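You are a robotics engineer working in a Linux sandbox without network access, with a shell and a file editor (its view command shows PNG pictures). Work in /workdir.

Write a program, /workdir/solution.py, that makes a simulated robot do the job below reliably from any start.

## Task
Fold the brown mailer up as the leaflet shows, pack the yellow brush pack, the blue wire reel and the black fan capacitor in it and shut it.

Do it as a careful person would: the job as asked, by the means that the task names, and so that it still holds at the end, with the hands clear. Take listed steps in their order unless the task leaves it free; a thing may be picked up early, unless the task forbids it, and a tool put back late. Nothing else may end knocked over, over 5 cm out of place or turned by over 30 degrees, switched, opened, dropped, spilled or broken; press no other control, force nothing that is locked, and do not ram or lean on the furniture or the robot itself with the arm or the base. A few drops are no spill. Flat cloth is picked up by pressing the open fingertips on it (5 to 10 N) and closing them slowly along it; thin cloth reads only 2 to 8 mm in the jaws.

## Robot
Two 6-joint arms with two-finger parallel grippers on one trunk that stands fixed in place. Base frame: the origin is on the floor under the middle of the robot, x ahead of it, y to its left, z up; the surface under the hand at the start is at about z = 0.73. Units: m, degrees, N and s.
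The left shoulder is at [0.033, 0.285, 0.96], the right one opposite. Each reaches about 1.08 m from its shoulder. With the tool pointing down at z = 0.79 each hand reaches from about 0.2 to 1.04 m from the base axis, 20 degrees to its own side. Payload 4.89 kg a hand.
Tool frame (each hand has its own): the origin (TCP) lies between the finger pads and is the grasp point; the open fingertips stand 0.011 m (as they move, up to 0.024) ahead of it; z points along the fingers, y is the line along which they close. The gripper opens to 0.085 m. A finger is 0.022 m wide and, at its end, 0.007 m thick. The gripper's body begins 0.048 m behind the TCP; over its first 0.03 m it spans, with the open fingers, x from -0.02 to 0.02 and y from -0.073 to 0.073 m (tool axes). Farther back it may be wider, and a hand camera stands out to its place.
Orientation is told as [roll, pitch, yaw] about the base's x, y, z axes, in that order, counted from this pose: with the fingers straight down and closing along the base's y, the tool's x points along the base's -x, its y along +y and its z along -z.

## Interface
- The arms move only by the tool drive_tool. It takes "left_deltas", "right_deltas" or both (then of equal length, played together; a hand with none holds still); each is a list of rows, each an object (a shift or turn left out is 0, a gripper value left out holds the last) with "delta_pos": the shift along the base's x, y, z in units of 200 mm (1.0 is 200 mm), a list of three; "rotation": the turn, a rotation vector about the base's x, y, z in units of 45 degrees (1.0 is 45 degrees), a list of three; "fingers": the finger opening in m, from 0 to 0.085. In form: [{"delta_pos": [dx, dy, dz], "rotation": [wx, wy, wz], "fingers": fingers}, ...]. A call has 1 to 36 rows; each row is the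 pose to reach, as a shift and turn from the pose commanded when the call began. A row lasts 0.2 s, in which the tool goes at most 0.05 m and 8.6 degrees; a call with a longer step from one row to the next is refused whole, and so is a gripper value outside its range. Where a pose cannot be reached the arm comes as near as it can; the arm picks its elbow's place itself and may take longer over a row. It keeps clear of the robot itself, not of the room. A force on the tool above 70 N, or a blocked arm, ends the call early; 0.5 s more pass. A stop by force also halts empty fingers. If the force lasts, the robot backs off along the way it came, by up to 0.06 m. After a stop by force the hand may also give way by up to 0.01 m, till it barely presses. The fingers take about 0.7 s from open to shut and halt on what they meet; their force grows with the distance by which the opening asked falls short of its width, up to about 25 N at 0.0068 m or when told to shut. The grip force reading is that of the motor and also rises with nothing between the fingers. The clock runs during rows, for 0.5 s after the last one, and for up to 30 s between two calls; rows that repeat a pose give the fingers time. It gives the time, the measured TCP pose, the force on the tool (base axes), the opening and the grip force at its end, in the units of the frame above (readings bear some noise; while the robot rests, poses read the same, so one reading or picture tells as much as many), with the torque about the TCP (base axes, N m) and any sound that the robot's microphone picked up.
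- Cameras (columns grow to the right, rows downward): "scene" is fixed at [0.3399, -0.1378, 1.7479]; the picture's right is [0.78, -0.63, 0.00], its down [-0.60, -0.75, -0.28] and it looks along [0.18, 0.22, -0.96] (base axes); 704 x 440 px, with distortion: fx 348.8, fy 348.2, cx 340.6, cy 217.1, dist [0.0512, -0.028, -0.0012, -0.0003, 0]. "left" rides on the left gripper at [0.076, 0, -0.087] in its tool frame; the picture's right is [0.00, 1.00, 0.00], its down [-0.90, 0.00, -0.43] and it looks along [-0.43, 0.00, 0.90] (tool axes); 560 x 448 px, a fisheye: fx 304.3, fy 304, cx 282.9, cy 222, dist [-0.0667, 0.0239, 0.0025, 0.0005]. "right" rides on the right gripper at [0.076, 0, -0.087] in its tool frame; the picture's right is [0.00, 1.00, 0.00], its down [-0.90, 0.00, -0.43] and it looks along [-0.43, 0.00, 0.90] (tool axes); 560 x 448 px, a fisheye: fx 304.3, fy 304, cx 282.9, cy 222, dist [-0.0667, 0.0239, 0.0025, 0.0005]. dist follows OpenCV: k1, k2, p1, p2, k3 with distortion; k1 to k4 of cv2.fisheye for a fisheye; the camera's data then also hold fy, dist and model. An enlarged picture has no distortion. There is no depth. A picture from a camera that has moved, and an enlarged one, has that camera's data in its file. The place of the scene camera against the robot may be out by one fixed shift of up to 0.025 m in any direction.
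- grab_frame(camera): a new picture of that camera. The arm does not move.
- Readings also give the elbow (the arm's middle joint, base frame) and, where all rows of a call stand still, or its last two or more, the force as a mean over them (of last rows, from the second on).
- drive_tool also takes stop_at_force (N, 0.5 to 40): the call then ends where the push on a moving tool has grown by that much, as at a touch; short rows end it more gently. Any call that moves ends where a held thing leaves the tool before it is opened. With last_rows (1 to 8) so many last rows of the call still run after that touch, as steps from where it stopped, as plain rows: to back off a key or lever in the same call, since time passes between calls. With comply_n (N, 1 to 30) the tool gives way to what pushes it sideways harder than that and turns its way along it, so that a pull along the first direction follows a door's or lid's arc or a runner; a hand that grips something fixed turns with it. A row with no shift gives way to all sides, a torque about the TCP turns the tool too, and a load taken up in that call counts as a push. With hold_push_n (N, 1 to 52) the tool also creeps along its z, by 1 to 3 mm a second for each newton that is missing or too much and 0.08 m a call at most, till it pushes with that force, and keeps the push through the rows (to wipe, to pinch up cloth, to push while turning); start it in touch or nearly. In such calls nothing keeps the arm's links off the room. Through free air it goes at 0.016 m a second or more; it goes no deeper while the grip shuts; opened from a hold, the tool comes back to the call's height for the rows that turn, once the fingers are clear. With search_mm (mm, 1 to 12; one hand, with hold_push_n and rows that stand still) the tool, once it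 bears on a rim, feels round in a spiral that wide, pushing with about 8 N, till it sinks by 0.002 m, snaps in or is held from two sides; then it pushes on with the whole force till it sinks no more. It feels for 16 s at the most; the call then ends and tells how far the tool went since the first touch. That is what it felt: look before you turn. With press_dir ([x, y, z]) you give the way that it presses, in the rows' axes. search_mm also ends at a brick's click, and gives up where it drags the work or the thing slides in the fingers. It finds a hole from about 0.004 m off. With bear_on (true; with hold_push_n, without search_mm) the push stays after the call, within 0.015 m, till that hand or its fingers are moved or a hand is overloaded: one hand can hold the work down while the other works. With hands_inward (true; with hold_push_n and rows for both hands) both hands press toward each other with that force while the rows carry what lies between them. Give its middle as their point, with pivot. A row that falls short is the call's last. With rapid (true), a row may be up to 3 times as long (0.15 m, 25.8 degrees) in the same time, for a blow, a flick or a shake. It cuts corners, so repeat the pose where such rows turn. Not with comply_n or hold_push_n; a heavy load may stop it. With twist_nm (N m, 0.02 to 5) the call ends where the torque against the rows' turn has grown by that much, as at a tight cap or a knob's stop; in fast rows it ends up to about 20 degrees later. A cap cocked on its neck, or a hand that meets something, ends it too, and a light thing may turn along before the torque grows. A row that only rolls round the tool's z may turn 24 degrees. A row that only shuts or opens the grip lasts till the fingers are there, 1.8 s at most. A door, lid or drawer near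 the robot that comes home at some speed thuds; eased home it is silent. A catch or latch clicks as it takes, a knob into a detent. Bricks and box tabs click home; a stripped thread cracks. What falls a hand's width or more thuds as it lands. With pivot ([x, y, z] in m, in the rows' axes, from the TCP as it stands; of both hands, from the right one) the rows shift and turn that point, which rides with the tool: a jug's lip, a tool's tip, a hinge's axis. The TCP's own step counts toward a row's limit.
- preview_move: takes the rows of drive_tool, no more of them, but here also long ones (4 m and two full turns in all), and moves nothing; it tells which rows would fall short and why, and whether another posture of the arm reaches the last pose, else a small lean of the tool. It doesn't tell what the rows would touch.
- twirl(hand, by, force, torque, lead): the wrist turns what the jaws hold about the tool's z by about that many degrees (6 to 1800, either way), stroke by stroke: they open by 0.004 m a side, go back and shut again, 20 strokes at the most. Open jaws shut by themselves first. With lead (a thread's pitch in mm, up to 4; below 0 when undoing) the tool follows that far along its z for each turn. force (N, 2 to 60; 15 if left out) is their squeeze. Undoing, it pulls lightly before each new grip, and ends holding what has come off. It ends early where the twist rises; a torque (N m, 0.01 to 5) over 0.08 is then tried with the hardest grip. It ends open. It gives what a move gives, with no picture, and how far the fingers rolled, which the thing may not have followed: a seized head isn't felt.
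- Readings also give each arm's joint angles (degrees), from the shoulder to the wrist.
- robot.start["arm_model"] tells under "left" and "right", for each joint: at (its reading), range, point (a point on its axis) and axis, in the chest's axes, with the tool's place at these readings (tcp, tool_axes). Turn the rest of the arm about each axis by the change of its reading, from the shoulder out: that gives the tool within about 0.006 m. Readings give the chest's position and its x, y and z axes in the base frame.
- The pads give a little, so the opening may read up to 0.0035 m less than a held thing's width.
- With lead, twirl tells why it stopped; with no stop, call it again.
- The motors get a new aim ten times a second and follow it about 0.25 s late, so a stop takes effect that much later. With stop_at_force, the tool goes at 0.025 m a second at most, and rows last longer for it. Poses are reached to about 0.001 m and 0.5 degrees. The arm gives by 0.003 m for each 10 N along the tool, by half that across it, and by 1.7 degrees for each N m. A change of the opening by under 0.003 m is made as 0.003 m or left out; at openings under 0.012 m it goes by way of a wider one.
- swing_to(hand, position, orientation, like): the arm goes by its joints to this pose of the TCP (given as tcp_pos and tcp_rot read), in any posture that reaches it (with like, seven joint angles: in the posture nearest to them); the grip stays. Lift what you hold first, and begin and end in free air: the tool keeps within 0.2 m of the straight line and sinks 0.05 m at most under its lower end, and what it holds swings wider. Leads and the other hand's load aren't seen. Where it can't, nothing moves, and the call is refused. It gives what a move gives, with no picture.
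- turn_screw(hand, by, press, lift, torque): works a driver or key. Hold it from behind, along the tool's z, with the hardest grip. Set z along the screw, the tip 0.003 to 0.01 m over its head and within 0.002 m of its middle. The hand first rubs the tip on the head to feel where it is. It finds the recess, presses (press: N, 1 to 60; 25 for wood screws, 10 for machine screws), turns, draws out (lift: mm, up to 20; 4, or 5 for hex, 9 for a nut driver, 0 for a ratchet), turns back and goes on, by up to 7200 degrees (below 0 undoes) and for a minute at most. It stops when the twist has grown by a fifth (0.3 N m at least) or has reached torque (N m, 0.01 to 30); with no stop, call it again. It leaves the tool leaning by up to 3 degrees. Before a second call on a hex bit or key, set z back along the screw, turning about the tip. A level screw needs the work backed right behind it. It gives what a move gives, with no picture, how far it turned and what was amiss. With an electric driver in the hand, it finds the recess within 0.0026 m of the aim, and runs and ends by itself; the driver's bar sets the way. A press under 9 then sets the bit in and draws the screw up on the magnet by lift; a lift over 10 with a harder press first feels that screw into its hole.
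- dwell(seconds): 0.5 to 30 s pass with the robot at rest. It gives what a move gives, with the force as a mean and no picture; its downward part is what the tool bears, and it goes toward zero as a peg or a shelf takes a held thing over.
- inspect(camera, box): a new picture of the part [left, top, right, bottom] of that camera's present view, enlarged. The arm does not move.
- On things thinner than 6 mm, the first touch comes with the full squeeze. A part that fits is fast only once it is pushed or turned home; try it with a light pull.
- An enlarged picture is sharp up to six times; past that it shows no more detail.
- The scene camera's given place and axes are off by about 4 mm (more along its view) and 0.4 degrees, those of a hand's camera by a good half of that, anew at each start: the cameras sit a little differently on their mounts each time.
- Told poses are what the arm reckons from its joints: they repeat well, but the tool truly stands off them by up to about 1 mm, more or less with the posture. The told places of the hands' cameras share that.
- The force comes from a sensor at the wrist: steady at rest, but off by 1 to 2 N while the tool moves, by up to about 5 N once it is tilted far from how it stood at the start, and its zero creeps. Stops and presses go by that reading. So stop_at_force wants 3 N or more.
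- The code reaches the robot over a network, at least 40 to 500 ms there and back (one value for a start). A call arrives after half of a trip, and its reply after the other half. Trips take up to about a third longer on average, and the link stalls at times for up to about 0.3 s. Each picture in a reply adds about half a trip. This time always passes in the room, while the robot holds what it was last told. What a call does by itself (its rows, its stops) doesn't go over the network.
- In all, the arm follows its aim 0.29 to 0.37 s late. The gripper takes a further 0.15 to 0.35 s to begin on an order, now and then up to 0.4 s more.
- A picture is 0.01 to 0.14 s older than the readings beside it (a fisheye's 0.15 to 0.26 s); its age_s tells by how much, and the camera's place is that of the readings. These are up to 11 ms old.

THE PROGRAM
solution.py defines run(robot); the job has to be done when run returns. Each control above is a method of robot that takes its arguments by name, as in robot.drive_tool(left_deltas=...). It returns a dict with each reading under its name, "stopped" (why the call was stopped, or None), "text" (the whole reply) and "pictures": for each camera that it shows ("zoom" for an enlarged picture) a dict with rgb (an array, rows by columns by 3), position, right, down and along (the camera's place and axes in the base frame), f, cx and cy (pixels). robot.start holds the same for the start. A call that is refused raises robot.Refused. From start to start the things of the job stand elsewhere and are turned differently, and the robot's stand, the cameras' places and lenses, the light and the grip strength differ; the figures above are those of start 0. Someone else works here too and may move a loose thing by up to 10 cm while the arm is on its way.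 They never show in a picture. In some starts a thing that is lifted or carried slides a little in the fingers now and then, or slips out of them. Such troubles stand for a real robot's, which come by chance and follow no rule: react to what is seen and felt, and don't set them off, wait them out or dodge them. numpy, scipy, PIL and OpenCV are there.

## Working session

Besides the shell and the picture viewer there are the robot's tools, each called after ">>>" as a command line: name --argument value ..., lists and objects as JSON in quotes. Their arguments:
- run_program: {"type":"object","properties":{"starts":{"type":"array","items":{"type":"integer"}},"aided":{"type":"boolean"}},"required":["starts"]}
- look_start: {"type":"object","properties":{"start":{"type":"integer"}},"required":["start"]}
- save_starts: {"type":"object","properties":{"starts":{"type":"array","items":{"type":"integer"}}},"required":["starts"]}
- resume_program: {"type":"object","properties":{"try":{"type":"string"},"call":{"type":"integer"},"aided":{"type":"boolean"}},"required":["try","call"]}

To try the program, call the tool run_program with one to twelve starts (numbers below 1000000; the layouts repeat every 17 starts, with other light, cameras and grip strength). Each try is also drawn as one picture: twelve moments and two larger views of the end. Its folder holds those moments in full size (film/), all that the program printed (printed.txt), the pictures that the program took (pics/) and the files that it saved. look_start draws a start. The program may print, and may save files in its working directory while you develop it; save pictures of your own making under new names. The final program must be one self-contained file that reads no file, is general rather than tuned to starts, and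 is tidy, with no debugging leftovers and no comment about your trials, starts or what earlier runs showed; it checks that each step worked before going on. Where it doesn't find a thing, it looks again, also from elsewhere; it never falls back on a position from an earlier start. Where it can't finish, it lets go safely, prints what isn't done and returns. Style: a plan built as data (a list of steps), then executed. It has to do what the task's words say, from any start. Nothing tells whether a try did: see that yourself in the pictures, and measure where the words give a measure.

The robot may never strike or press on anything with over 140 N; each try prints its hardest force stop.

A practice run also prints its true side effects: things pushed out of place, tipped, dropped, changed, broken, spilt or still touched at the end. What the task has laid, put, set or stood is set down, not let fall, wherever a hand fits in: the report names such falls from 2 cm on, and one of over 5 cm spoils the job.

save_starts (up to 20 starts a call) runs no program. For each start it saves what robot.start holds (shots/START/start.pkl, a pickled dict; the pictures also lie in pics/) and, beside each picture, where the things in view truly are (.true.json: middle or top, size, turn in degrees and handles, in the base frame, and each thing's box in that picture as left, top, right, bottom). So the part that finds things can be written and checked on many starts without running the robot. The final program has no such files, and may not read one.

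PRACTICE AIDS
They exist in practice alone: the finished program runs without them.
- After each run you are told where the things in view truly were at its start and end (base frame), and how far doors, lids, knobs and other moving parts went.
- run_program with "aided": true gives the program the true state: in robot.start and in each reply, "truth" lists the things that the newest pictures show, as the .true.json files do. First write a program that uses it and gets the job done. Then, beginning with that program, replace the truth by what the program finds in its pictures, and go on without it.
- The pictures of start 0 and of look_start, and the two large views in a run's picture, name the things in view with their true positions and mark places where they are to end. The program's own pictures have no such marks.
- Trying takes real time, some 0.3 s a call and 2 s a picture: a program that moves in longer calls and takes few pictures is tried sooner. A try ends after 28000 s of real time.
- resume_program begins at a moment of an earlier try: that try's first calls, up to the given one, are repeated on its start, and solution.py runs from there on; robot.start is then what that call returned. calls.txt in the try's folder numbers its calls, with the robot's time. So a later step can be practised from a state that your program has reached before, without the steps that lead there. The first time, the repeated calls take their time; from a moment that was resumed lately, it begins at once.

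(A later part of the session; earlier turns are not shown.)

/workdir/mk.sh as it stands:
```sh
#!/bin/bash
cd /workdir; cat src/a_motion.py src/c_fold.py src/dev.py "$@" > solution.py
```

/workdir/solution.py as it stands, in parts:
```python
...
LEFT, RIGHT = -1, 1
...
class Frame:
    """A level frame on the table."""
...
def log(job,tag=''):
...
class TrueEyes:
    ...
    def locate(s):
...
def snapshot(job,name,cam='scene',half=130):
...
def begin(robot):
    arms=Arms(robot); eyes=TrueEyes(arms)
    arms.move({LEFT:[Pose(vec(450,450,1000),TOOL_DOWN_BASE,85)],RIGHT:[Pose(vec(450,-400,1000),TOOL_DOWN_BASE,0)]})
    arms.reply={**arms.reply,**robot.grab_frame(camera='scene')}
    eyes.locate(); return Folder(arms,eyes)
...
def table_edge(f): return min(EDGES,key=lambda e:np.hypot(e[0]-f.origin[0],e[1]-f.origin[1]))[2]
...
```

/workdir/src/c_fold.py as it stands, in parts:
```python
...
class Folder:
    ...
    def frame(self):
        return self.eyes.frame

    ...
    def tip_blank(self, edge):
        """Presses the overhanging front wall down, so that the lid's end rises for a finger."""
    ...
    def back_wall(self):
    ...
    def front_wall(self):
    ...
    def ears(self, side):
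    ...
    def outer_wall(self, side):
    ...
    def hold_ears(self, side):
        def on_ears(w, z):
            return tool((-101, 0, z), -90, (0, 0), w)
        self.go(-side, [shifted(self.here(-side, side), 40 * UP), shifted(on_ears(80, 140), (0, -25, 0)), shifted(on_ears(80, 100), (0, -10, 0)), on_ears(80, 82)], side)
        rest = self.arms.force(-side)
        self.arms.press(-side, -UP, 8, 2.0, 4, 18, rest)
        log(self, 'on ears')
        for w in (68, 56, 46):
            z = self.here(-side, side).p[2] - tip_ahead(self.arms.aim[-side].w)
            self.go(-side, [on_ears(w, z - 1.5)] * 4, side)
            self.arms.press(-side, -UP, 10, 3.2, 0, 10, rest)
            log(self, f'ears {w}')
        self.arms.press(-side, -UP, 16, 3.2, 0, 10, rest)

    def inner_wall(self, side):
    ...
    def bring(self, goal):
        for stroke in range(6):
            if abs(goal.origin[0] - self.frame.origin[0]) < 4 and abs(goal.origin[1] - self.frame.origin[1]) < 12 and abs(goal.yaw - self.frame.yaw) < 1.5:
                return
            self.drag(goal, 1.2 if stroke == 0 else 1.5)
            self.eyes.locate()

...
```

```bash
cd /workdir && cat rep/mock.py && cat rep/h.py rep/t2.py rep/t5.py rep/t4.py rep/ik.py
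```

```text
"""My own replica of the mailer and the two hands, with a mock of the robot's interface."""
import numpy as np, mujoco, pickle, cv2
from scipy.spatial import ConvexHull
from scipy.spatial.transform import Rotation as Rot
R0=np.diag([-1.,1,-1]); TZ=0.7294
def rect(a,b,c,d): return [(a,c),(b,c),(b,d),(a,d)]
def mir(p,su=1,sv=1): return [(su*u,sv*v) for u,v in p]
EAR=[(100.8,135.2),(135,132.6),(160.2,119),(160.2,71),(156.5,67.4),(100.8,67.4)]
WING=[(93.3,140),(104,142),(114,146),(126,155),(140,169),(156.3,192),(156.3,233),(93.3,255)]
TUCK=[(87.8,261.4),(87.8,308),(85,318.5),(77.3,326.2),(66.8,329)]; TUCK=TUCK+mir(TUCK,-1)[::-1]
P={'base':(None,None,None,rect(-103,103,-64,64),0),
 'front wall':('base',(0,-64),(-1,0),rect(-100.8,100.8,-137.1,-64),200),
 'back wall':('base',(0,64),(1,0),rect(-100.8,100.8,64,137.1),200),
 'lid':('back wall',(0,137.1),(1,0),rect(-93.3,93.3,137.1,261.4),186),
 'tuck flap':('lid',(0,261.4),(1,0),TUCK,175)}
for n,s in(('left',-1),('right',1)):
    P[n+' front ear']=('front wall',(s*99.8,0),(0,-s),mir(EAR,s,-1),68)
    P[n+' back ear']=('back wall',(s*99.8,0),(0,-s),mir(EAR,s),68)
    P[n+' outer wall']=('base',(s*103.3,0),(0,-s),mir(rect(103.3,176.4,-65.5,65.5),s),131)
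    P[n+' wall top']=(n+' outer wall',(s*176.4,0),(0,-s),mir(rect(177.3,183,-61.7,61.7),s),123)
    P[n+' inner wall']=(n+' wall top',(s*183,0),(0,-s),mir(rect(183,253.3,-59.5,59.5),s),123)
    P[n+' lid wing']=('lid',(s*92.2,0),(0,-s),mir(WING,s),115)
def tip_ahead(w): return 0.011+np.sqrt(0.057**2-(0.0375-(0.0853-w)/2)**2)-0.043
def xml(items,mu,xe):
    meshes=[]
    def mesh(n,V): meshes.append(f'<mesh name="{n}" vertex="{" ".join("%.5f"%x for x in np.ravel(V)/1000)}"/>'); return f'type="mesh" mesh="{n}"'
    def panel(n):
        par,piv,ax,out,L=P[n]; k=n.replace(' ','_')
        V=[(u,v,z) for u,v in out for z in(-1.5,1.5)]
        if len(out)==4 or n=='tuck flap':
            a=np.array(V); g=f'type="box" pos="{" ".join(map(str,a.mean(0)/1000))}" size="{" ".join(map(str,np.ptp(a,axis=0)/2000))}"'
        else: g=mesh(k,V)
        j='<freejoint name="base"/>' if par is None else f'<joint name="{n}" pos="{piv[0]/1000} {piv[1]/1000} 0" axis="{ax[0]} {ax[1]} 0" range="-120 {95 if ("top" in n or "inner" in n) else 178}" armature="2e-5" damping="0.004" frictionloss="0.01" stiffness="1" solimpfriction="0.99 0.999 0.001" solreffriction="0.004 1"/>'
        return f'<body name="{n}">{j}<geom name="{n}" {g} density="170" friction="0.4" contype="1" conaffinity="7"/>'+''.join(panel(c) for c in P if P[c][0]==n)+'</body>'
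    def hand(h,ct):
        A=f'contype="{ct}" conaffinity="{9}" priority="1" mass="0.01"'
        s=f'<body name="{h}c" gravcomp="1"><freejoint name="{h}c"/><inertial pos="0 0 0" mass="1e4" diaginertia="1e3 1e3 1e3"/><body name="{h}" gravcomp="1"><inertial pos="0 0 0" mass="1" diaginertia=".01 .01 .01"/>'
        for i,k in enumerate((3000,1700,3200)): s+=f'<joint name="{h}s{i}" type="slide" axis="{" ".join(map(str,np.eye(3)[i]))}" stiffness="{k}" damping="120"/>'
        for i in range(3): s+=f'<joint name="{h}r{i}" axis="{" ".join(map(str,np.eye(3)[i]))}" stiffness="34" damping="1.5"/>'
        s+=f'<geom name="{h} palm" {mesh(h+"palm",[(x*a,y*b,z) for a,b,z in((15,14,-50),(20,38,-62),(30,38,-100)) for x in(-1,1) for y in(-1,1)])} {A} friction="0.6"/>'
        s+=f'<geom name="{h} body" type="cylinder" pos="0 0 -0.17" size="0.04 0.07" {A} friction="0.6"/><geom name="{h} wrist" type="capsule" pos="0 0 -0.245" size="0.045 0.02" {A} friction="0.6"/>'
        s+=f'<geom name="{h} sidebox" type="box" pos="-0.04 0 -0.104" size="0.012 0.016 0.019" {A} friction="0.6"/><geom name="{h} camera" type="box" pos="0.08 0 -0.1" size="0.015 0.018 0.018" {A} friction="0.6"/><geom name="{h} bracket" type="box" pos="0.05 0 -0.125" size="0.03 0.015 0.008" {A} friction="0.6"/>'
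        for f,g in(('A',1),('B',-1)):
            s+=f'<body name="{h}{f}" gravcomp="1"><inertial pos="0 0 0" mass="0.1" diaginertia="1e-4 1e-4 1e-4"/><joint name="{h}{f}y" type="slide" axis="0 {g} 0" damping="20"/><joint name="{h}{f}z" type="slide" axis="0 0 1" damping="20"/>'
            s+=f'<geom name="{h} pad{f}" type="box" pos="0 {g*0.003} -0.01875" size="0.0095 0.003 0.01875" {A} friction="{mu}"/><geom name="{h} padw{f}" type="box" pos="0 {g*0.003} -0.02" size="0.011 0.0029 0.0175" {A} friction="{mu}"/>'
            s+=f'<geom name="{h} follower{f}" {mesh(h+"fol"+f,[(x,g*y,z) for x in(-7.5,7.5) for y,z in((6,-6),(12.5,-8),(30,-45),(28,-54),(6,-52))])} {A} friction="{mu}"/>'
            s+=f'<body name="{h}{f}l" pos="0 {g*0.0075} -0.0445" gravcomp="1"><inertial pos="0 0 0" mass="0.01" diaginertia="1e-4 1e-4 1e-4"/><joint name="{h}{f}l" axis="{-g} 0 0" damping="0.5" armature="0.002"/><geom name="{h} link{f}" type="box" pos="0 0 -0.0285" size="0.0195 0.0045 0.033" {A} friction="0.6"/></body>'
            s+=f'<body name="{h}{f}o" pos="0 {g*0.0255} -0.051" gravcomp="1"><inertial pos="0 0 0" mass="0.01" diaginertia="1e-4 1e-4 1e-4"/><joint name="{h}{f}o" axis="{-g} 0 0" damping="0.5" armature="0.002"/><geom name="{h} coupler{f}" type="box" pos="0 0 -0.0235" size="0.0135 0.006 0.028" {A} friction="0.6"/></body></body>'
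        return s+'</body></body>'
    body=panel('base')+hand('left',2)+hand('right',4)
    for n,(p,sz,yaw) in items.items():
        g=f'type="cylinder" size="{sz[0]/2} {sz[2]/2}"' if 'reel' in n else f'type="box" size="{sz[0]/2} {sz[1]/2} {sz[2]/2}"'
        body+=f'<body name="{n}" pos="{p[0]} {p[1]} {TZ+sz[2]/2}" euler="0 0 {yaw}"><freejoint/><geom name="{n}" {g} mass="0.035" friction="0.4" contype="1" conaffinity="7"/></body>'
    act=''.join(f'<position name="{h}{f}y" joint="{h}{f}y" kp="7000" forcerange="-25 25"/><position name="{h}{f}z" joint="{h}{f}z" kp="30000"/><position name="{h}{f}l" joint="{h}{f}l" kp="50"/><position name="{h}{f}o" joint="{h}{f}o" kp="50"/>' for h in('left','right') for f in 'AB')
    eq=''.join(f'<joint joint1="{h}Ay" joint2="{h}By" solref="0.004 1" solimp="0.99 0.999 0.001"/>' for h in('left','right'))
    ex=''.join(f'<exclude body1="{n} outer wall" body2="{n} inner wall"/>' for n in('left','right'))
    return f'''<mujoco><option timestep="0.001" integrator="implicitfast" cone="elliptic" impratio="30"/><default><geom solref="0.004 1" solimp="0.98 0.999 0.0005"/></default><asset>{"".join(meshes)}</asset>
<worldbody><geom name="table" type="box" pos="{xe+0.4} 0 {TZ-0.02}" size="0.4 0.8 0.02" friction="0.38" contype="8" conaffinity="7"/>{body}</worldbody><actuator>{act}</actuator><equality>{eq}</equality><contact>{ex}</contact></mujoco>'''
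class Refused(Exception): pass
class Mock:
    Refused=Refused
    def __init__(s,c=(0.53,0.0),yaw=-90,items={},mu=0.65,angles={},folds={},xe=0.445):
        s.m=m=mujoco.MjModel.from_xml_string(xml(items,mu,xe)); s.d=d=mujoco.MjData(m); s.items=items
        d.qpos[:3]=[c[0],c[1],TZ+0.0015]; d.qpos[3:7]=[np.cos(np.radians(yaw/2)),0,0,np.sin(np.radians(yaw/2))]
        s.names=[n for n in P if n!='base']; J=[m.joint(n) for n in s.names]
        s.ji=np.array([j.id for j in J]); s.qi=np.array([j.qposadr[0] for j in J]); s.vi=np.array([j.dofadr[0] for j in J])
        s.L=np.array([P[n][4] for n in s.names])/1000; s.th0=np.zeros(16); s.big=np.full(16,15.); s.creep=np.zeros(16); s.latched={'left':False,'right':False}
        for n,a in folds.items():
            i=s.names.index(n); s.big[i]=a; s.creep[i]=1; s.th0[i]=0.6*(a-15)+min(10,a/9)-8.5*min(1,(a-15)/40); d.qpos[s.qi[i]]=np.radians(angles.get(n,s.th0[i]+8))
        for n,a in angles.items(): d.qpos[s.qi[s.names.index(n)]]=np.radians(a)
        s.H=('left','right'); s.cmd={'left':(np.array([0.5,0.25,1.0]),R0),'right':(np.array([0.5,-0.25,1.0]),R0)}
        s.w={h:0.085 for h in s.H}; s.wnow=dict(s.w); s.cq={h:m.joint(h+'c').qposadr[0] for h in s.H}; s.cv={h:m.joint(h+'c').dofadr[0] for h in s.H}
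        s.sq={h:m.joint(h+'s0').qposadr[0] for h in s.H}; s.ai={h:m.actuator(h+'Ay').id for h in s.H}; s.fq={h:m.joint(h+'Ay').qposadr[0] for h in s.H}
        s.gn=[m.geom(i).name for i in range(m.ngeom)]; s.touch={}; s.frames=[]; s.calls=0; s.minhh=1; s.poses=[]; s.marks=[]; s.sound=None
        for h in s.H:
            for f in 'AB': d.joint(h+f+'y').qpos=0.0425; d.joint(h+f+'z').qpos=0.011
        s.hg={h:[i for i,n in enumerate(s.gn) if n.startswith(h+' ') and n not in P] for h in s.H}
        s.play(s.cmd,s.cmd,0.5); s.start=s.reply()
    def crease(s,dt):
        th=np.degrees(s.d.qpos[s.qi]); s.big=np.maximum(s.big,np.abs(th)); x=np.minimum(1,(s.big-15)/40)
        e0=15+0.4*(s.big-15)+8.5*x; held=np.abs(th-s.th0)>e0-np.minimum(10,s.big/9)*s.creep-3
        s.creep=np.where(held,s.creep+(1-s.creep)*dt/2.5,s.creep)*np.exp(-np.maximum(0,th-getattr(s,'thp',th))*held/15); s.thp=th
        e=e0-np.minimum(10,s.big/9)*s.creep*x; s.th0=np.clip(s.th0,th-e,th+e)
        k=s.L*(1.5-0.55*x)/np.radians(e0); s.m.jnt_stiffness[s.ji]=k; s.m.qpos_spring[s.qi]=np.radians(s.th0); s.m.dof_frictionloss[s.vi]=k*np.radians(1+7.5*x)
        for n in s.H:
            I=[s.names.index(n+q) for q in(' outer wall',' wall top',' inner wall')]
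            if not s.latched[n] and abs(th[I[0]]-90)<5 and th[I].sum()>267: s.latched[n]=True; s.sound='click'
            if s.latched[n]: s.m.qpos_spring[s.qi[I]]=np.pi/2; s.m.jnt_stiffness[s.ji[I]]=6
    def force(s,h): return s.R(h)@(s.d.qpos[s.sq[h]:s.sq[h]+3]*np.array([3000,1700,3200]))
    def R(s,h): return s.d.body(h).xmat.reshape(3,3).copy()
    def play(s,A,B,T,stop=None):
        d=s.d; n=max(1,int(round(T/0.02))); r={h:Rot.from_matrix(A[h][1].T@B[h][1]).as_rotvec() for h in s.H}
        Q={h:(Rot.from_matrix(A[h][1])*Rot.from_rotvec(np.outer(np.arange(n+1)/n,r[h]))).as_quat()[:,[3,0,1,2]] for h in s.H}
        for k in range(n):
            for h in s.H:
                q,v=s.cq[h],s.cv[h]; d.qpos[q:q+3]=A[h][0]+(B[h][0]-A[h][0])*k/n; d.qpos[q+3:q+7]=Q[h][k]
                d.qvel[v:v+3]=(B[h][0]-A[h][0])/(n*0.02); d.qvel[v+3:v+6]=r[h]/(n*0.02)
                s.wnow[h]+=np.clip(s.w[h]-s.wnow[h],-0.0024,0.0024); w=float(np.clip(2*d.qpos[s.fq[h]],0,0.0853)); a=np.arcsin((w/2-0.005)/0.057)
                c=[s.wnow[h]/2-(0.002 if s.wnow[h]<1e-4 and w>0.001 else 0),tip_ahead(w),a,0.78*(a+0.087)-0.66+0.75*w/0.085*0.0+0.0]
                c[3]=np.arctan2(w/2+0.0255-(0.056+0.006*w/0.085),0.045); i=s.ai[h]; d.ctrl[i:i+8]=c+c
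            s.crease(0.02); mujoco.mj_step(s.m,d,20)
            if k%2==0:
                f=np.zeros(6)
                for i in range(d.ncon):
                    a,b=s.gn[d.contact.geom1[i]],s.gn[d.contact.geom2[i]]
                    if 'table' in(a,b) and (a in P or b in P or a in s.items or b in s.items): continue
                    mujoco.mj_contactForce(s.m,d,i,f)
                    if f[0]>0.3: key=' / '.join(sorted((a,b))); s.touch[key]=max(s.touch.get(key,0),f[0])
            if stop:
                why=stop()
                if why: return why,{h:(A[h][0]+(B[h][0]-A[h][0])*(k+1)/n,Rot.from_quat(Q[h][k+1][[1,2,3,0]]).as_matrix()) for h in s.H}
        return None,B
    def gap(s):
        return min(mujoco.mj_geomDistance(s.m,s.d,a,b,0.1,None) for a in s.hg['left'] for b in s.hg['right'])
    def drive_tool(s,left_deltas=None,right_deltas=None,stop_at_force=None,**kw):
        assert not kw,kw
        rows={'left':left_deltas,'right':right_deltas}; N=len(left_deltas or right_deltas); assert 1<=N<=36
        c0=dict(s.cmd); F0={h:s.force(h) for h in s.H}; why=None; s.sound=None
        for i in range(N):
            B=dict(s.cmd); T=0.2; mv={}
            for h in s.H:
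                if rows[h]:
                    r=rows[h][i]; B[h]=(c0[h][0]+0.2*np.array(r.get('delta_pos',[0,0,0])),Rot.from_rotvec(np.radians(45)*np.array(r.get('rotation',[0,0,0]))).as_matrix()@c0[h][1])
                    dp=B[h][0]-s.cmd[h][0]; dist=np.linalg.norm(dp); ang=np.degrees(Rot.from_matrix(B[h][1]@s.cmd[h][1].T).magnitude())
                    if dist>0.05 or ang>8.6: raise Refused(f'step {dist} {ang}')
                    if 'fingers' in r:
                        assert 0<=r['fingers']<=0.085
                        if dist<1e-6 and ang<1e-3 and abs(r['fingers']-s.w[h])>1e-3: T=max(T,0.3+abs(r['fingers']-s.wnow[h])/0.12)
                        s.w[h]=r['fingers']
                    if dist>1e-6: mv[h]=dp/dist
                    if stop_at_force: T=max(T,dist/0.025)
            def stop():
                for h in s.H:
                    if np.linalg.norm(s.force(h))>70: return 'overload'
                    if stop_at_force and h in mv and -(s.force(h)-F0[h])@mv[h]>stop_at_force: return 'touch'
            why,s.cmd=s.play(s.cmd,B,T,stop); s.poses.append(dict(s.cmd))
            if np.linalg.norm(s.cmd['left'][0]-s.cmd['right'][0])<0.35: s.minhh=min(s.minhh,s.gap())
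            if getattr(s,'rec',0) and len(s.poses)%s.rec==0: s.snap()
            if why: break
        s.play(s.cmd,s.cmd,0.5); return s.reply(why)
    def dwell(s,seconds): s.play(s.cmd,s.cmd,seconds); return s.reply()
    def grab_frame(s,camera): r=s.reply(); r['pictures']={camera:{'rgb':np.zeros((4,4,3),np.uint8)}}; return r
    def reply(s,why=None):
        s.calls+=1; d=s.d; r={'stopped':why,'text':'','clock':d.time}
        if s.sound: r['text']='sound: click'
        for h in s.H:
            r[h+'_tcp_pos']=d.body(h).xpos.copy().tolist(); r[h+'_tcp_rot']=Rot.from_matrix(s.R(h)@R0).as_euler('xyz',degrees=True).tolist()
            r[h+'_contact_force']=s.force(h).tolist(); r[h+'_gripper_width']=2*d.qpos[s.fq[h]]; r[h+'_finger_force']=abs(d.actuator_force[s.ai[h]])
        def thing(n,b):
            Rm=d.body(b).xmat.reshape(3,3); return {'name':n,'centre':d.body(b).xpos.copy().tolist(),'yaw':round(float(np.degrees(np.arctan2(Rm[1,0],Rm[0,0]))),1),'tilt':round(float(np.degrees(np.arccos(min(1,Rm[2,2])))))}
        r['truth']=[thing('brown mailer','base')]+[{'name':'brown mailer '+n,'now':float(np.degrees(d.qpos[q]))} for n,q in zip(s.names,s.qi)]+[thing(n,n) for n in s.items]
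        return r
    def report(s):
        out='; '.join(f'{k} {v:.0f}' for k,v in s.touch.items()).replace('left ','l ').replace('right ','r ')+f' | gap {s.minhh*1000:.0f}'; s.touch={}; s.minhh=1; return out
    def hulls(s):
        if not hasattr(s,'_h'):
            s._h=[]; m=s.m
            for g in range(1,m.ngeom):
                t,z=m.geom_type[g],m.geom_size[g]
                if t==6: V=np.array([(a,b,c) for a in(-1,1) for b in(-1,1) for c in(-1,1)])*z
                elif t==7: k=m.geom_dataid[g]; V=m.mesh_vert[m.mesh_vertadr[k]:m.mesh_vertadr[k]+m.mesh_vertnum[k]].astype(float)
                else: V=np.array([(z[0]*np.cos(a),z[0]*np.sin(a),c*(z[1]+(z[0] if t==3 else 0))) for a in np.arange(12)*np.pi/6 for c in(-1,1)])
                H=ConvexHull(V); s._h.append((g,V,H.simplices,H.equations[:,:3]))
        return s._h
    def snap(s): s.frames.append((s.d.time,s.d.geom_xpos.copy(),s.d.geom_xmat.copy(),s.d.qpos[:3].copy()))
    def draw(s,fr,az,el,at=(0,0,0.07),size=300,span=0.42):
        t,X,Mx,c=fr; a,e=np.radians([az,el]); f=np.array([np.cos(a)*np.cos(e),np.sin(a)*np.cos(e),-np.sin(e)]); r=np.array([np.sin(a),-np.cos(a),0]); dn=np.cross(f,r)
        C=np.stack([r,dn,f]); im=np.full((size,size,3),245,np.uint8); Z=np.full((size,size),9.); yy,xx=np.mgrid[:size,:size]
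        for g,V,S,Nn in s.hulls():
            Rm=Mx[g].reshape(3,3); W=(V@Rm.T+X[g]-c-at)@C.T; q=W[:,:2]*size/span+size/2; n=Nn@Rm.T@C.T; nm=s.gn[g]
            col=np.array((215,165,95) if nm in P else (230,230,40) if nm in s.items else (90,200,90) if 'pad' in nm else (110,130,220) if nm.startswith('left') else (220,110,110))
            for tri,nn in zip(S,n):
                if nn[2]>-1e-3: continue
                mk=np.zeros((size,size),np.uint8); cv2.fillConvexPoly(mk,np.round(q[tri]*16).astype(np.int32),1,shift=4); I=np.nonzero(mk)
                z=np.clip(W[tri[0],2]-((I[1]-q[tri[0],0])*nn[0]+(I[0]-q[tri[0],1])*nn[1])*span/size/nn[2],W[tri,2].min(),W[tri,2].max()); ok=z<Z[I]
                Z[I[0][ok],I[1][ok]]=z[ok]; im[I[0][ok],I[1][ok]]=col*(0.55+0.45*abs(nn@[0.45,0.6,0.66]))
        E=(np.abs(np.diff(Z,axis=0,prepend=9))>0.006)|(np.abs(np.diff(Z,axis=1,prepend=9))>0.006); im[E]//=2
        cv2.putText(im,f'{t:.1f}',(2,12),0,0.4,(0,0,0)); return im
    def sheet(s,name,views=((0,0),),cols=5,frames=None,**k):
        ims=[s.draw(f,*v,**k) for v in views for f in (frames or s.frames)]
        while len(ims)%cols: ims.append(np.zeros_like(ims[0]))
        cv2.imwrite(name,np.vstack([np.hstack(ims[i:i+cols]) for i in range(0,len(ims),cols)])[...,::-1])
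import sys,time; sys.path.insert(0,'/workdir/rep')
from mock import Mock
import numpy as np
for f in ('a_motion','c_fold','dev'): exec(compile(open(f'/workdir/src/{f}.py').read(),f,'exec'))
def setup(**k):
    r=Mock(**k); arms=Arms(r); eyes=TrueEyes(arms); eyes.locate(); return r,Folder(arms,eyes)
from h import *
import ik,pickle
r,J=setup(c=(0.54,0.0),yaw=-88)
try:
    J.bring(Frame(530,0,729.4,-90))
    J.tip_blank(-85); J.back_wall(); J.eyes.locate(); J.front_wall(); J.eyes.locate()
    J.ears(RIGHT); J.eyes.locate(); J.ears(LEFT); r.frames=[]; J.eyes.locate(); J.outer_wall(LEFT); J.eyes.locate(); J.outer_wall(RIGHT); J.eyes.locate()
    J.hold_ears(RIGHT); J.inner_wall(RIGHT)
except Trouble as e: print(e); log(J,'fail')
r.sheet('/workdir/m1.png',views=((0,15),),cols=6,size=260,span=0.6,at=(0.0,0.0,0.12))
pickle.dump((r.poses,r.marks),open('/tmp/poses.pkl','wb'))
from h import *
import ik
D={(-60,0):[180,180,280,290,290,370,310,420,420],(-60,90):[220,220,280,240,260,370,260,420,420],(40,0):[180,180,260,290,290,360,310,410,400],(40,90):[220,220,260,240,240,360,260,410,400]}
F=Frame(0,0,729.4,-90)
for (y,yaw),X in D.items():
    for (lv,lu),x in zip([(lv,lu) for lv in (0,-20,-35) for lu in (0,25,45)],X):
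        a=ik.Arm('right')
        for t in np.linspace(0,1,10):
            p=F.place(tool((-y,500+(x+5-500)*t,-20),yaw*t,(lu*t,lv*t))); e,P=a.ik(p.p/1000,p.R)
        cam=p.p+p.R@vec(80,0,-100)
        print(y,yaw,lu,lv,x,'q',np.degrees(a.q).round(0),'w1',(P[3]*1000).round(),'w1b',(P[4]*1000).round(),'w2',(P[5]*1000).round(),'cam',cam.round())
import ik,pickle,sys
poses,marks=pickle.load(open('/tmp/poses.pkl','rb'))
for dx,dy in ((-0.106,0.08),(-0.106,-0.05),(0.106,-0.07)):
    print(dx,dy); ik.check(poses,marks,dx,dy)
import pickle,numpy as np
from scipy.spatial.transform import Rotation as Rot
AM=pickle.load(open('/workdir/shots/4/start.pkl','rb'))['arm_model']; I=[0,1,3,4,5,6]
class Arm:
    def __init__(s,h):
        m=AM[h]; s.q0=np.radians(m['at'])[I]; s.rng=np.radians(m['range'])[I]; s.P=np.array(m['point'])[I]+[0,0,.96]; s.A=np.array(m['axis'])[I]; s.t=np.array(m['tcp'])+[0,0,.96]; s.T=np.array(m['tool_axes']).T; s.q=s.q0.copy()
    def fk(s,q):
        R=np.eye(3); t=np.zeros(3); P=[];A=[]
        for p,a,d in zip(s.P,s.A,q-s.q0):
            P.append(R@p+t); A.append(R@a); K=np.cross(np.eye(3),a); Q=np.eye(3)+np.sin(d)*K+(1-np.cos(d))*K@K; t=t+R@(p-Q@p); R=R@Q
        return R@s.t+t,R@s.T,np.array(P),np.array(A)
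    def ik(s,p,R):
        for it in range(40):
            x,M,P,A=s.fk(s.q); e=np.r_[p-x,0.3*Rot.from_matrix(R@M.T).as_rotvec()]
            if np.linalg.norm(e)<2e-4: break
            J=np.r_[np.cross(A,x-P).T,0.3*A.T]; d=J.T@np.linalg.solve(J@J.T+1e-4*np.eye(6),e); s.q=np.clip(s.q+d*min(1,.3/np.abs(d).max()),*s.rng.T)
        return np.linalg.norm(e)*1000,P
def seg(P): 
    return np.vstack([np.linspace(a,b,6) for a,b in zip(P[2:-1],P[3:])])
def check(poses,marks,dx=0,dy=0,ALL=False):
    A={h:Arm(h) for h in AM}; last=0; out=[]
    for tag,n in marks:
        if n==last: continue
        E={h:0 for h in A}; Q={h:[] for h in A}; W={h:[] for h in A}; gap=9
        for c in poses[last:n]:
            S={}
            for h in A:
                q=A[h].q.copy(); e,P=A[h].ik(c[h][0]+[dx,dy,0],c[h][1]); E[h]=max(E[h],e); Q[h].append(np.degrees(np.r_[A[h].q,np.abs(A[h].q-q).max()])); S[h]=seg(np.vstack([P,c[h][0]+[dx,dy,0]-0.1*c[h][1][:,2]])); d=lambda p:np.hypot(max(p[0]-.14,0),max(p[2]-.8,0)); W[h].append([min(min(d(p)-.075 for p in P[3:]),d(c[h][0]+[dx,dy,0]+c[h][1]@[.08,0,-.1])-.04),0,P[3:,2].min()])
            gap=min(gap,np.linalg.norm(S['left'][:,None]-S['right'],axis=2).min())
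        last=n; s=f'{tag:16s} arms {gap*1000:.0f}'
        for h in A:
            q=np.array(Q[h]); w=np.min(W[h],0)*1000
            s+=f' | {h[0]} err{E[h]:.0f} elb {q[:,2].min():.0f}..{q[:,2].max():.0f} j5 {q[:,4].min():.0f}..{q[:,4].max():.0f} j6 {q[:,5].min():.0f}..{q[:,5].max():.0f} step{q[:,6].max():.0f} body{w[0]:.0f} z{w[2]-729:.0f}'
        if ALL or gap<.17 or any(E[h]>2 or np.array(Q[h])[:,2].max()>152 or np.array(Q[h])[:,2].min()<25 or np.min(W[h],0)[0]<0.005 or np.abs(np.array(Q[h])[:,5]).max()>165 or np.abs(np.array(Q[h])[:,4]-90).max()>68 for h in A): print(s)
```

```bash
cd /workdir/rep && time python t2.py 2>&1 | cut -c1-260
```

```text
8 dragged [-12.  -0.   0.] -2.4:  | 530 0 731 -90.2 t0 L[0. 0. 0.] R[0. 0. -0.]
       l outer wall / l padA 2; l outer wall / l padB 3; r outer wall / r padA 4; r outer wall / r padB 4 | gap 100
15 seesaw: F=-5 B=-2 lid=-1 | 526 0 755 -90.2 t15 L[-0. -2.7 2.8] R[-0. -0. -0.]
       front wall / l padA 1; front wall / l padB 1 | gap 100
18 on fork: B=1 lid=1 | 529 0 739 -90.1 t5 L[-0. -0. -0.] R[0.  0.1 -0.3]
       front wall / l padA 1; front wall / l padB 1; r padwB / tuck flap 0 | gap 1000
21 held: B=7 lid=5 tuck=1 | 529 0 731 -89.9 t0 L[-0.3 0.9 23.6] R[0.3 -0.2 -0.8]
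       r padwB / tuck flap 1; base / l padA 4; base / l padB 4 | gap 100
24 push70: B=65 lid=7 tuck=1 | 530 0 731 -89.4 t0 L[-1.4 2.6 23.6] R[5.  0.4 -2.1]
       base / l padA 3; base / l padB 3; r padwB / tuck flap 3; r linkA / tuck flap 6 | gap 100
26 back: B=22 | 530 1 731 -89.4 t0 L[-1.3 2.5 23.6] R[-0. 0. 0.]
       base / l padA 3; base / l padB 3; r linkA / tuck flap 6; r padwB / tuck flap 1 | gap 100
34 push95: B=90 lid=7 tuck=1 lfe=1 lo=1 | 529 0 734 -89.0 t2 L[-0.1 0. 22.3] R[0.3 0.9 -0.3]
       l padA / l wall top 7; l padB / l wall top 7; r padwB / tuck flap 1 | gap 100
37 push149: B=138 lid=16 tuck=2 lbe=-4 rbe=-4 | 529 0 731 -89.1 t0 L[-0.1 -0. 22.3] R[0.3 1.4 1.2]
       r padwB / tuck flap 1; l padA / l wall top 6; l padB / l wall top 6; r padB / tuck flap 3; base / l back ear 31; base / r back ear 31; l back ear / l outer wall 9; r back ear / r outer wall 9 | gap 100
45 free: B=79 lid=1 | 528 0 731 -89.2 t0 L[-0.1 -0. 22.3] R[0. -0. -0.]
       base / l back ear 28; base / r back ear 28; r padB / tuck flap 2; l back ear / l outer wall 6; r back ear / r outer wall 6; l padA / l wall top 6; l padB / l wall top 6; r padwB / tuck flap 0 | gap 100
52 held: B=76 | 528 0 731 -89.2 t0 L[-0.  0.6 35.2] R[-0. 0. -0.]
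       base / l padB 9; l outer wall / l padA 9 | gap 88
54 push30: F=32 B=76 | 528 0 731 -89.2 t0 L[-0.  0.6 35.1] R[0. -3.1 -2.2]
       base / l padB 9; l outer wall / l padA 9; front wall / r padA 4 | gap 87
57 push143: F=139 B=75 lfe=-6 rfe=-6 | 528 0 731 -89.2 t0 L[-0.  0.7 35.1] R[-0. -4.8 8.4]
       base / l padB 9; front wall / r padA 6; l outer wall / l padA 9; l front ear / l outer wall 11; r front ear / r outer wall 11; base / l front ear 50; base / r front ear 50 | gap 63
64 free: F=82 B=73 | 528 0 731 -89.1 t0 L[-0.  0.8 35.2] R[-0. -0. -0.]
       base / l front ear 45; base / r front ear 45; base / l padB 9; front wall / r padA 5; l front ear / l outer wall 5; r front ear / r outer wall 5; l outer wall / l padA 9 | gap 63
77 back ear over: F=77 B=81 rbe=156 | 528 0 731 -89.2 t0 L[-0.1 -0.2 28.2] R[0.9 -0.9 1. ]
       base / l padB 3; l outer wall / l padA 2; l inner wall / l padA 4; l outer wall / l padB 2; r back ear / r followerA 2; r back ear / r padA 5; r back ear / r outer wall 4; r lid wing / r sidebox 2; r back ear / r padwA 2; r back ear / r padwB 2; r back 
84 back ear free: F=75 B=78 rbe=91 | 529 2 731 -89.3 t0 L[0.3 -0.2 28. ] R[0. -0. 0.]
       base / l padB 2; r back ear / r padB 2; l outer wall / l padB 2; l inner wall / l padA 4 | gap 100
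93 front ear over: F=82 B=75 rfe=154 rbe=89 | 529 2 731 -89.2 t0 L[0.3 -0.1 28.1] R[1. 1. 1.1]
       base / l padB 2; l outer wall / l padB 2; l inner wall / l padA 4; r front ear / r linkA 1; r front ear / r padwA 3; r front ear / r padA 2; r followerA / r front ear 3; r couplerA / r front ear 2 | gap 100
99 front ear free: F=78 B=73 rfe=97 rbe=87 | 529 3 731 -89.4 t0 L[0.3 -0.2 28.1] R[0.3 -0.1 0.1]
       base / l padB 2; r front ear / r padwA 1; l outer wall / l padB 2; l inner wall / l padA 4; r front ear / r padA 1; r followerA / r front ear 0 | gap 100
115 back ear over: F=75 B=81 rfe=87 lbe=156 rbe=85 rt=1 | 529 3 731 -89.4 t0 L[-0.8 -0.9 0.8] R[0.1 -0. 28.2]
       base / l padB 2; l outer wall / l padB 2; l inner wall / l padA 4; r outer wall / r padA 4; r outer wall / r padB 4; l back ear / l followerB 2; l back ear / l padB 3; l lid wing / l sidebox 2; l back ear / l padwB 2; l back ear / l padwA 2; l back ear 
122 back ear free: F=75 B=78 rfe=86 lbe=91 rbe=85 | 529 2 731 -89.5 t0 L[-0. -0. 0.] R[0.  0. 28.2]
       l back ear / l padA 2; r outer wall / r padA 4; r outer wall / r padB 4 | gap 100
130 front ear over: F=83 B=75 lfe=155 rfe=85 lbe=89 rbe=84 | 529 2 731 -89.5 t0 L[-1.1 1.  0.9] R[0.  0. 28.2]
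       r outer wall / r padA 4; r outer wall / r padB 4; l front ear / l linkB 3; base / r front ear 1; r front ear / r outer wall 1; l front ear / l padwB 3; l front ear / l padB 2; l followerB / l front ear 3; l couplerB / l front ear 2 | gap 100
137 front ear free: F=79 B=73 lfe=100 rfe=85 lbe=87 rbe=84 | 529 2 731 -89.4 t0 L[-0.3 -0.  0.1] R[0.1 0. 28.2]
       l front ear / l padwB 1; r outer wall / r padA 4; r outer wall / r padB 4; l front ear / l padB 1; l followerB / l front ear 0 | gap 100
142 pinched: F=90 B=72 lfe=91 rfe=84 lbe=87 rbe=84 | 529 2 731 -89.4 t0 L[0. 0. -0.] R[-0. -0.  0.1]
       r outer wall / r padA 4; r outer wall / r padB 4; front wall / r padA 6; front wall / r padB 6 | gap 100
144 tilted: F=90 B=71 lfe=90 rfe=84 lbe=86 rbe=84 | 533 2 753 -89.4 t20 L[0. 0. -0.] R[0. -0.  0.3]
       front wall / r padA 6; front wall / r padB 6 | gap 100
148 on fork: F=90 B=70 lfe=89 rfe=84 lbe=86 rbe=84 lo=8 lt=5 li=4 | 530 1 731 -89.8 t0 L[-0.5 -0.3 -0.7] R[0.2 0.5 12.5]
       front wall / r padA 9; front wall / r padB 9; l inner wall / l padwA 1; l inner wall / l padA 1; front wall / r padwB 0; front wall / r padwA 0 | gap 100
150 raise50: F=90 B=70 lfe=89 rfe=84 lbe=86 rbe=84 lo=46 lt=5 li=4 | 530 1 731 -89.8 t0 L[-1. -0.6 -0.7] R[0.3 0.3 11.7]
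       front wall / r padA 8; front wall / r padwA 0; front wall / r padB 8; front wall / r padwB 0; l inner wall / l padA 2 | gap 100
153 up: F=90 B=70 lfe=90 rfe=84 lbe=91 rbe=84 lo=90 lt=8 li=7 | 530 1 731 -89.8 t0 L[-2. -0.5 0.1] R[0.4 0.3 11.1]
       front wall / r padA 8; front wall / r padwA 0; front wall / r padB 8; front wall / r padwB 0; l inner wall / l padA 2; l back ear / l wall top 0; l front ear / l outer wall 2 | gap 42
157 free: F=83 B=70 lfe=89 rfe=83 lbe=90 rbe=84 lo=45 | 530 2 731 -89.4 t0 L[-0. -0. -0.] R[-0. -0. -0.]
       front wall / r padA 8; front wall / r padwA 0; front wall / r padB 8; front wall / r padwB 0; l front ear / l outer wall 1; l inner wall / l padA 1 | gap 52
162 pinched: F=90 B=69 lfe=88 rfe=83 lbe=88 rbe=83 lo=43 | 530 2 731 -89.4 t0 L[0. -0.  0.1] R[-0. 0. -0.]
       front wall / l padA 7; front wall / l padB 7 | gap 100
164 tilted: F=90 B=69 lfe=88 rfe=83 lbe=88 rbe=83 lo=43 | 534 2 753 -89.4 t20 L[-0.1 -0.  0.3] R[-0. 0. -0.]
       front wall / l padA 6; front wall / l padB 6 | gap 100
168 on fork: F=90 B=69 lfe=87 rfe=83 lbe=87 rbe=83 lo=42 ro=8 rt=5 ri=4 | 530 2 731 -89.0 t0 L[0.2 0.3 12.4] R[0.5 -0.3 -0.6]
       front wall / l padA 8; front wall / l padB 8; r inner wall / r padwB 1; r inner wall / r padB 1; front wall / l padwA 0; front wall / l padwB 0 | gap 100
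171 raise50: F=90 B=69 lfe=87 rfe=87 lbe=87 rbe=83 lo=41 ro=46 rt=5 ri=4 | 531 2 731 -89.0 t0 L[0.1 0.3 11.6] R[0.9 -0.6 -0.7]
       front wall / l padA 9; front wall / l padwA 1; front wall / l padB 9; r inner wall / r padB 2; front wall / l padwB 1; r front ear / r outer wall 3 | gap 100
173 up: F=90 B=69 lfe=86 rfe=90 lbe=86 rbe=91 lo=41 ro=90 rt=8 ri=7 | 531 2 731 -89.0 t0 L[-0.1 0.3 10.8] R[2. -0.7 0. ]
       front wall / l padA 8; front wall / l padwA 0; front wall / l padB 8; front wall / l padwB 0; r inner wall / r padB 2; r front ear / r outer wall 2; r back ear / r wall top 0 | gap 42
178 free: F=83 B=69 lfe=86 rfe=89 lbe=86 rbe=90 lo=40 ro=45 | 531 2 731 -89.4 t0 L[0. -0. -0.] R[0. 0. -0.]
       front wall / l padA 8; front wall / l padwA 0; front wall / l padB 8; front wall / l padwB 0; r front ear / r outer wall 1; r inner wall / r padB 1 | gap 52
181 on ears: F=81 B=70 lfe=86 rfe=88 lbe=85 rbe=89 lo=40 ro=44 | 531 2 731 -89.4 t0 L[-0.2 -2.1 8.1] R[0. 0. -0.]
       l back ear / l padA 9 | gap 100
183 ears 68: F=83 B=76 lfe=86 rfe=87 lbe=85 rbe=88 lo=40 ro=43 | 532 2 731 -89.8 t0 L[-0.3 -1.6 9.8] R[0. 0. -0.]
       l back ear / l padA 8; l front ear / l padB 3 | gap 1000
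185 ears 56: F=88 B=82 lid=1 lfe=86 rfe=87 lbe=85 rbe=88 lo=40 ro=43 | 532 2 731 -89.9 t0 L[-0.2 -0.8 9.7] R[0. 0. -0.]
       l front ear / l padB 5; l back ear / l padA 7 | gap 1000
188 ears 46: F=91 B=85 lfe=88 rfe=88 lbe=86 rbe=87 lo=39 ro=42 | 532 3 731 -90.1 t0 L[0.9 0. 9.8] R[0. 0. -0.]
       l front ear / l padB 7; l back ear / l padA 6; l front ear / l outer wall 2; r front ear / r outer wall 0 | gap 1000
190 again: F=92 B=85 lfe=88 rfe=89 lbe=86 rbe=87 lo=39 ro=55 rt=2 ri=2 | 532 3 731 -90.2 t0 L[0.8 0.1 15.3] R[0.3 0. 0. ]
       l front ear / l outer wall 3; l front ear / l padB 10; r front ear / r outer wall 0; l back ear / l padA 6; r followerA / r inner wall 1 | gap 100
194 pushed: F=92 B=85 lfe=88 rfe=90 lbe=86 rbe=90 lo=39 ro=90 rt=62 ri=19 | 532 3 731 -90.2 t0 L[0.6 -0.1 15.2] R[4. 0.2 4.5]
       l front ear / l outer wall 4; l front ear / l padB 10; l back ear / l padA 7; r followerA / r inner wall 1; r front ear / r outer wall 4; r inner wall / r padA 6; base / r front ear 1; r back ear / r outer wall 3; base / l front ear 1; front wall / r wa
195 roll120: F=92 B=85 lfe=88 rfe=89 lbe=86 rbe=90 lo=39 ro=88 rt=75 ri=43 | 532 3 731 -90.1 t0 L[-0.2 -0.1 15.2] R[1.4 0. 5.2]
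       front wall / r wall top 24; l front ear / l outer wall 4; l front ear / l padB 5; l back ear / l padA 7; r inner wall / r padA 5; r outer wall / r padB 6; base / l front ear 2; base / r front ear 2; r front ear / r outer wall 0 | gap 100
197 roll150: F=92 B=85 lfe=88 rfe=89 lbe=86 rbe=89 lo=39 ro=88 rt=75 ri=73 | 532 3 731 -90.1 t0 L[-0.3 -0. 15.3] R[0.1 0.1 3.5]
       front wall / r wall top 8; l front ear / l padB 9; l back ear / l padA 7; r outer wall / r padB 6; r inner wall / r padA 5; l front ear / l outer wall 0; r front ear / r inner wall 6; r back ear / r inner wall 5; r back ear / r outer wall 1 | gap 100
200 squeezed: F=92 B=85 lfe=88 rfe=89 lbe=86 rbe=89 lo=39 ro=90 rt=69 ri=108 | 532 3 731 -90.1 t0 L[-0.3 -0.1 15.2] R[-2.7 0.4 3.3]
       front wall / r wall top 174; l front ear / l padB 5; r front ear / r inner wall 133; l back ear / l padA 8; r back ear / r outer wall 6; r back ear / r inner wall 43; r outer wall / r padB 19; r inner wall / r padA 21; r front ear / r outer wall 4; r ou
202 done: F=92 B=85 lfe=89 rfe=89 lbe=86 rbe=89 lo=39 ro=52 rt=42 ri=60 | 532 3 731 -90.1 t0 L[0. -0.1 15.1] R[0. 0. 0.]
       front wall / r wall top 166; l front ear / l padB 9; r front ear / r outer wall 4; r front ear / r inner wall 96; l back ear / l padA 7; r back ear / r outer wall 6; r back ear / r inner wall 32; r outer wall / r padB 13; r outer wall / r padwB 3; r inn
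real	0m26.814s
user	0m26.703s
sys	0m0.073s
```

```bash
cd /workdir && sed -i 's/for w in (68, 56, 46):/for w in (68, 58, 52):/' src/c_fold.py && cat > ex/e8.py <<'EOF'
def run(robot):
    J=begin(robot); xe=table_edge(J.frame)-5
    try:
        J.bring(Frame(xe+85,np.clip(J.frame.origin[1],-40,50),729.4,-90))
        J.tip_blank(xe-J.frame.origin[0]); J.back_wall(); J.eyes.locate(); snapshot(J,'a_back'); J.front_wall(); J.eyes.locate()
        J.ears(RIGHT); J.eyes.locate(); J.ears(LEFT); J.eyes.locate(); snapshot(J,'b_ears'); J.outer_wall(LEFT); J.eyes.locate(); J.outer_wall(RIGHT); J.eyes.locate()
        snapshot(J,'c_outer')
        J.hold_ears(RIGHT); snapshot(J,'d_hold'); J.inner_wall(RIGHT)
    except Trouble as e: print(e); log(J,'fail')
    snapshot(J,'z_end')
EOF
./mk.sh ex/e8.py && python -c "import ast;ast.parse(open('solution.py').read())"
```

```text
(no output)
```

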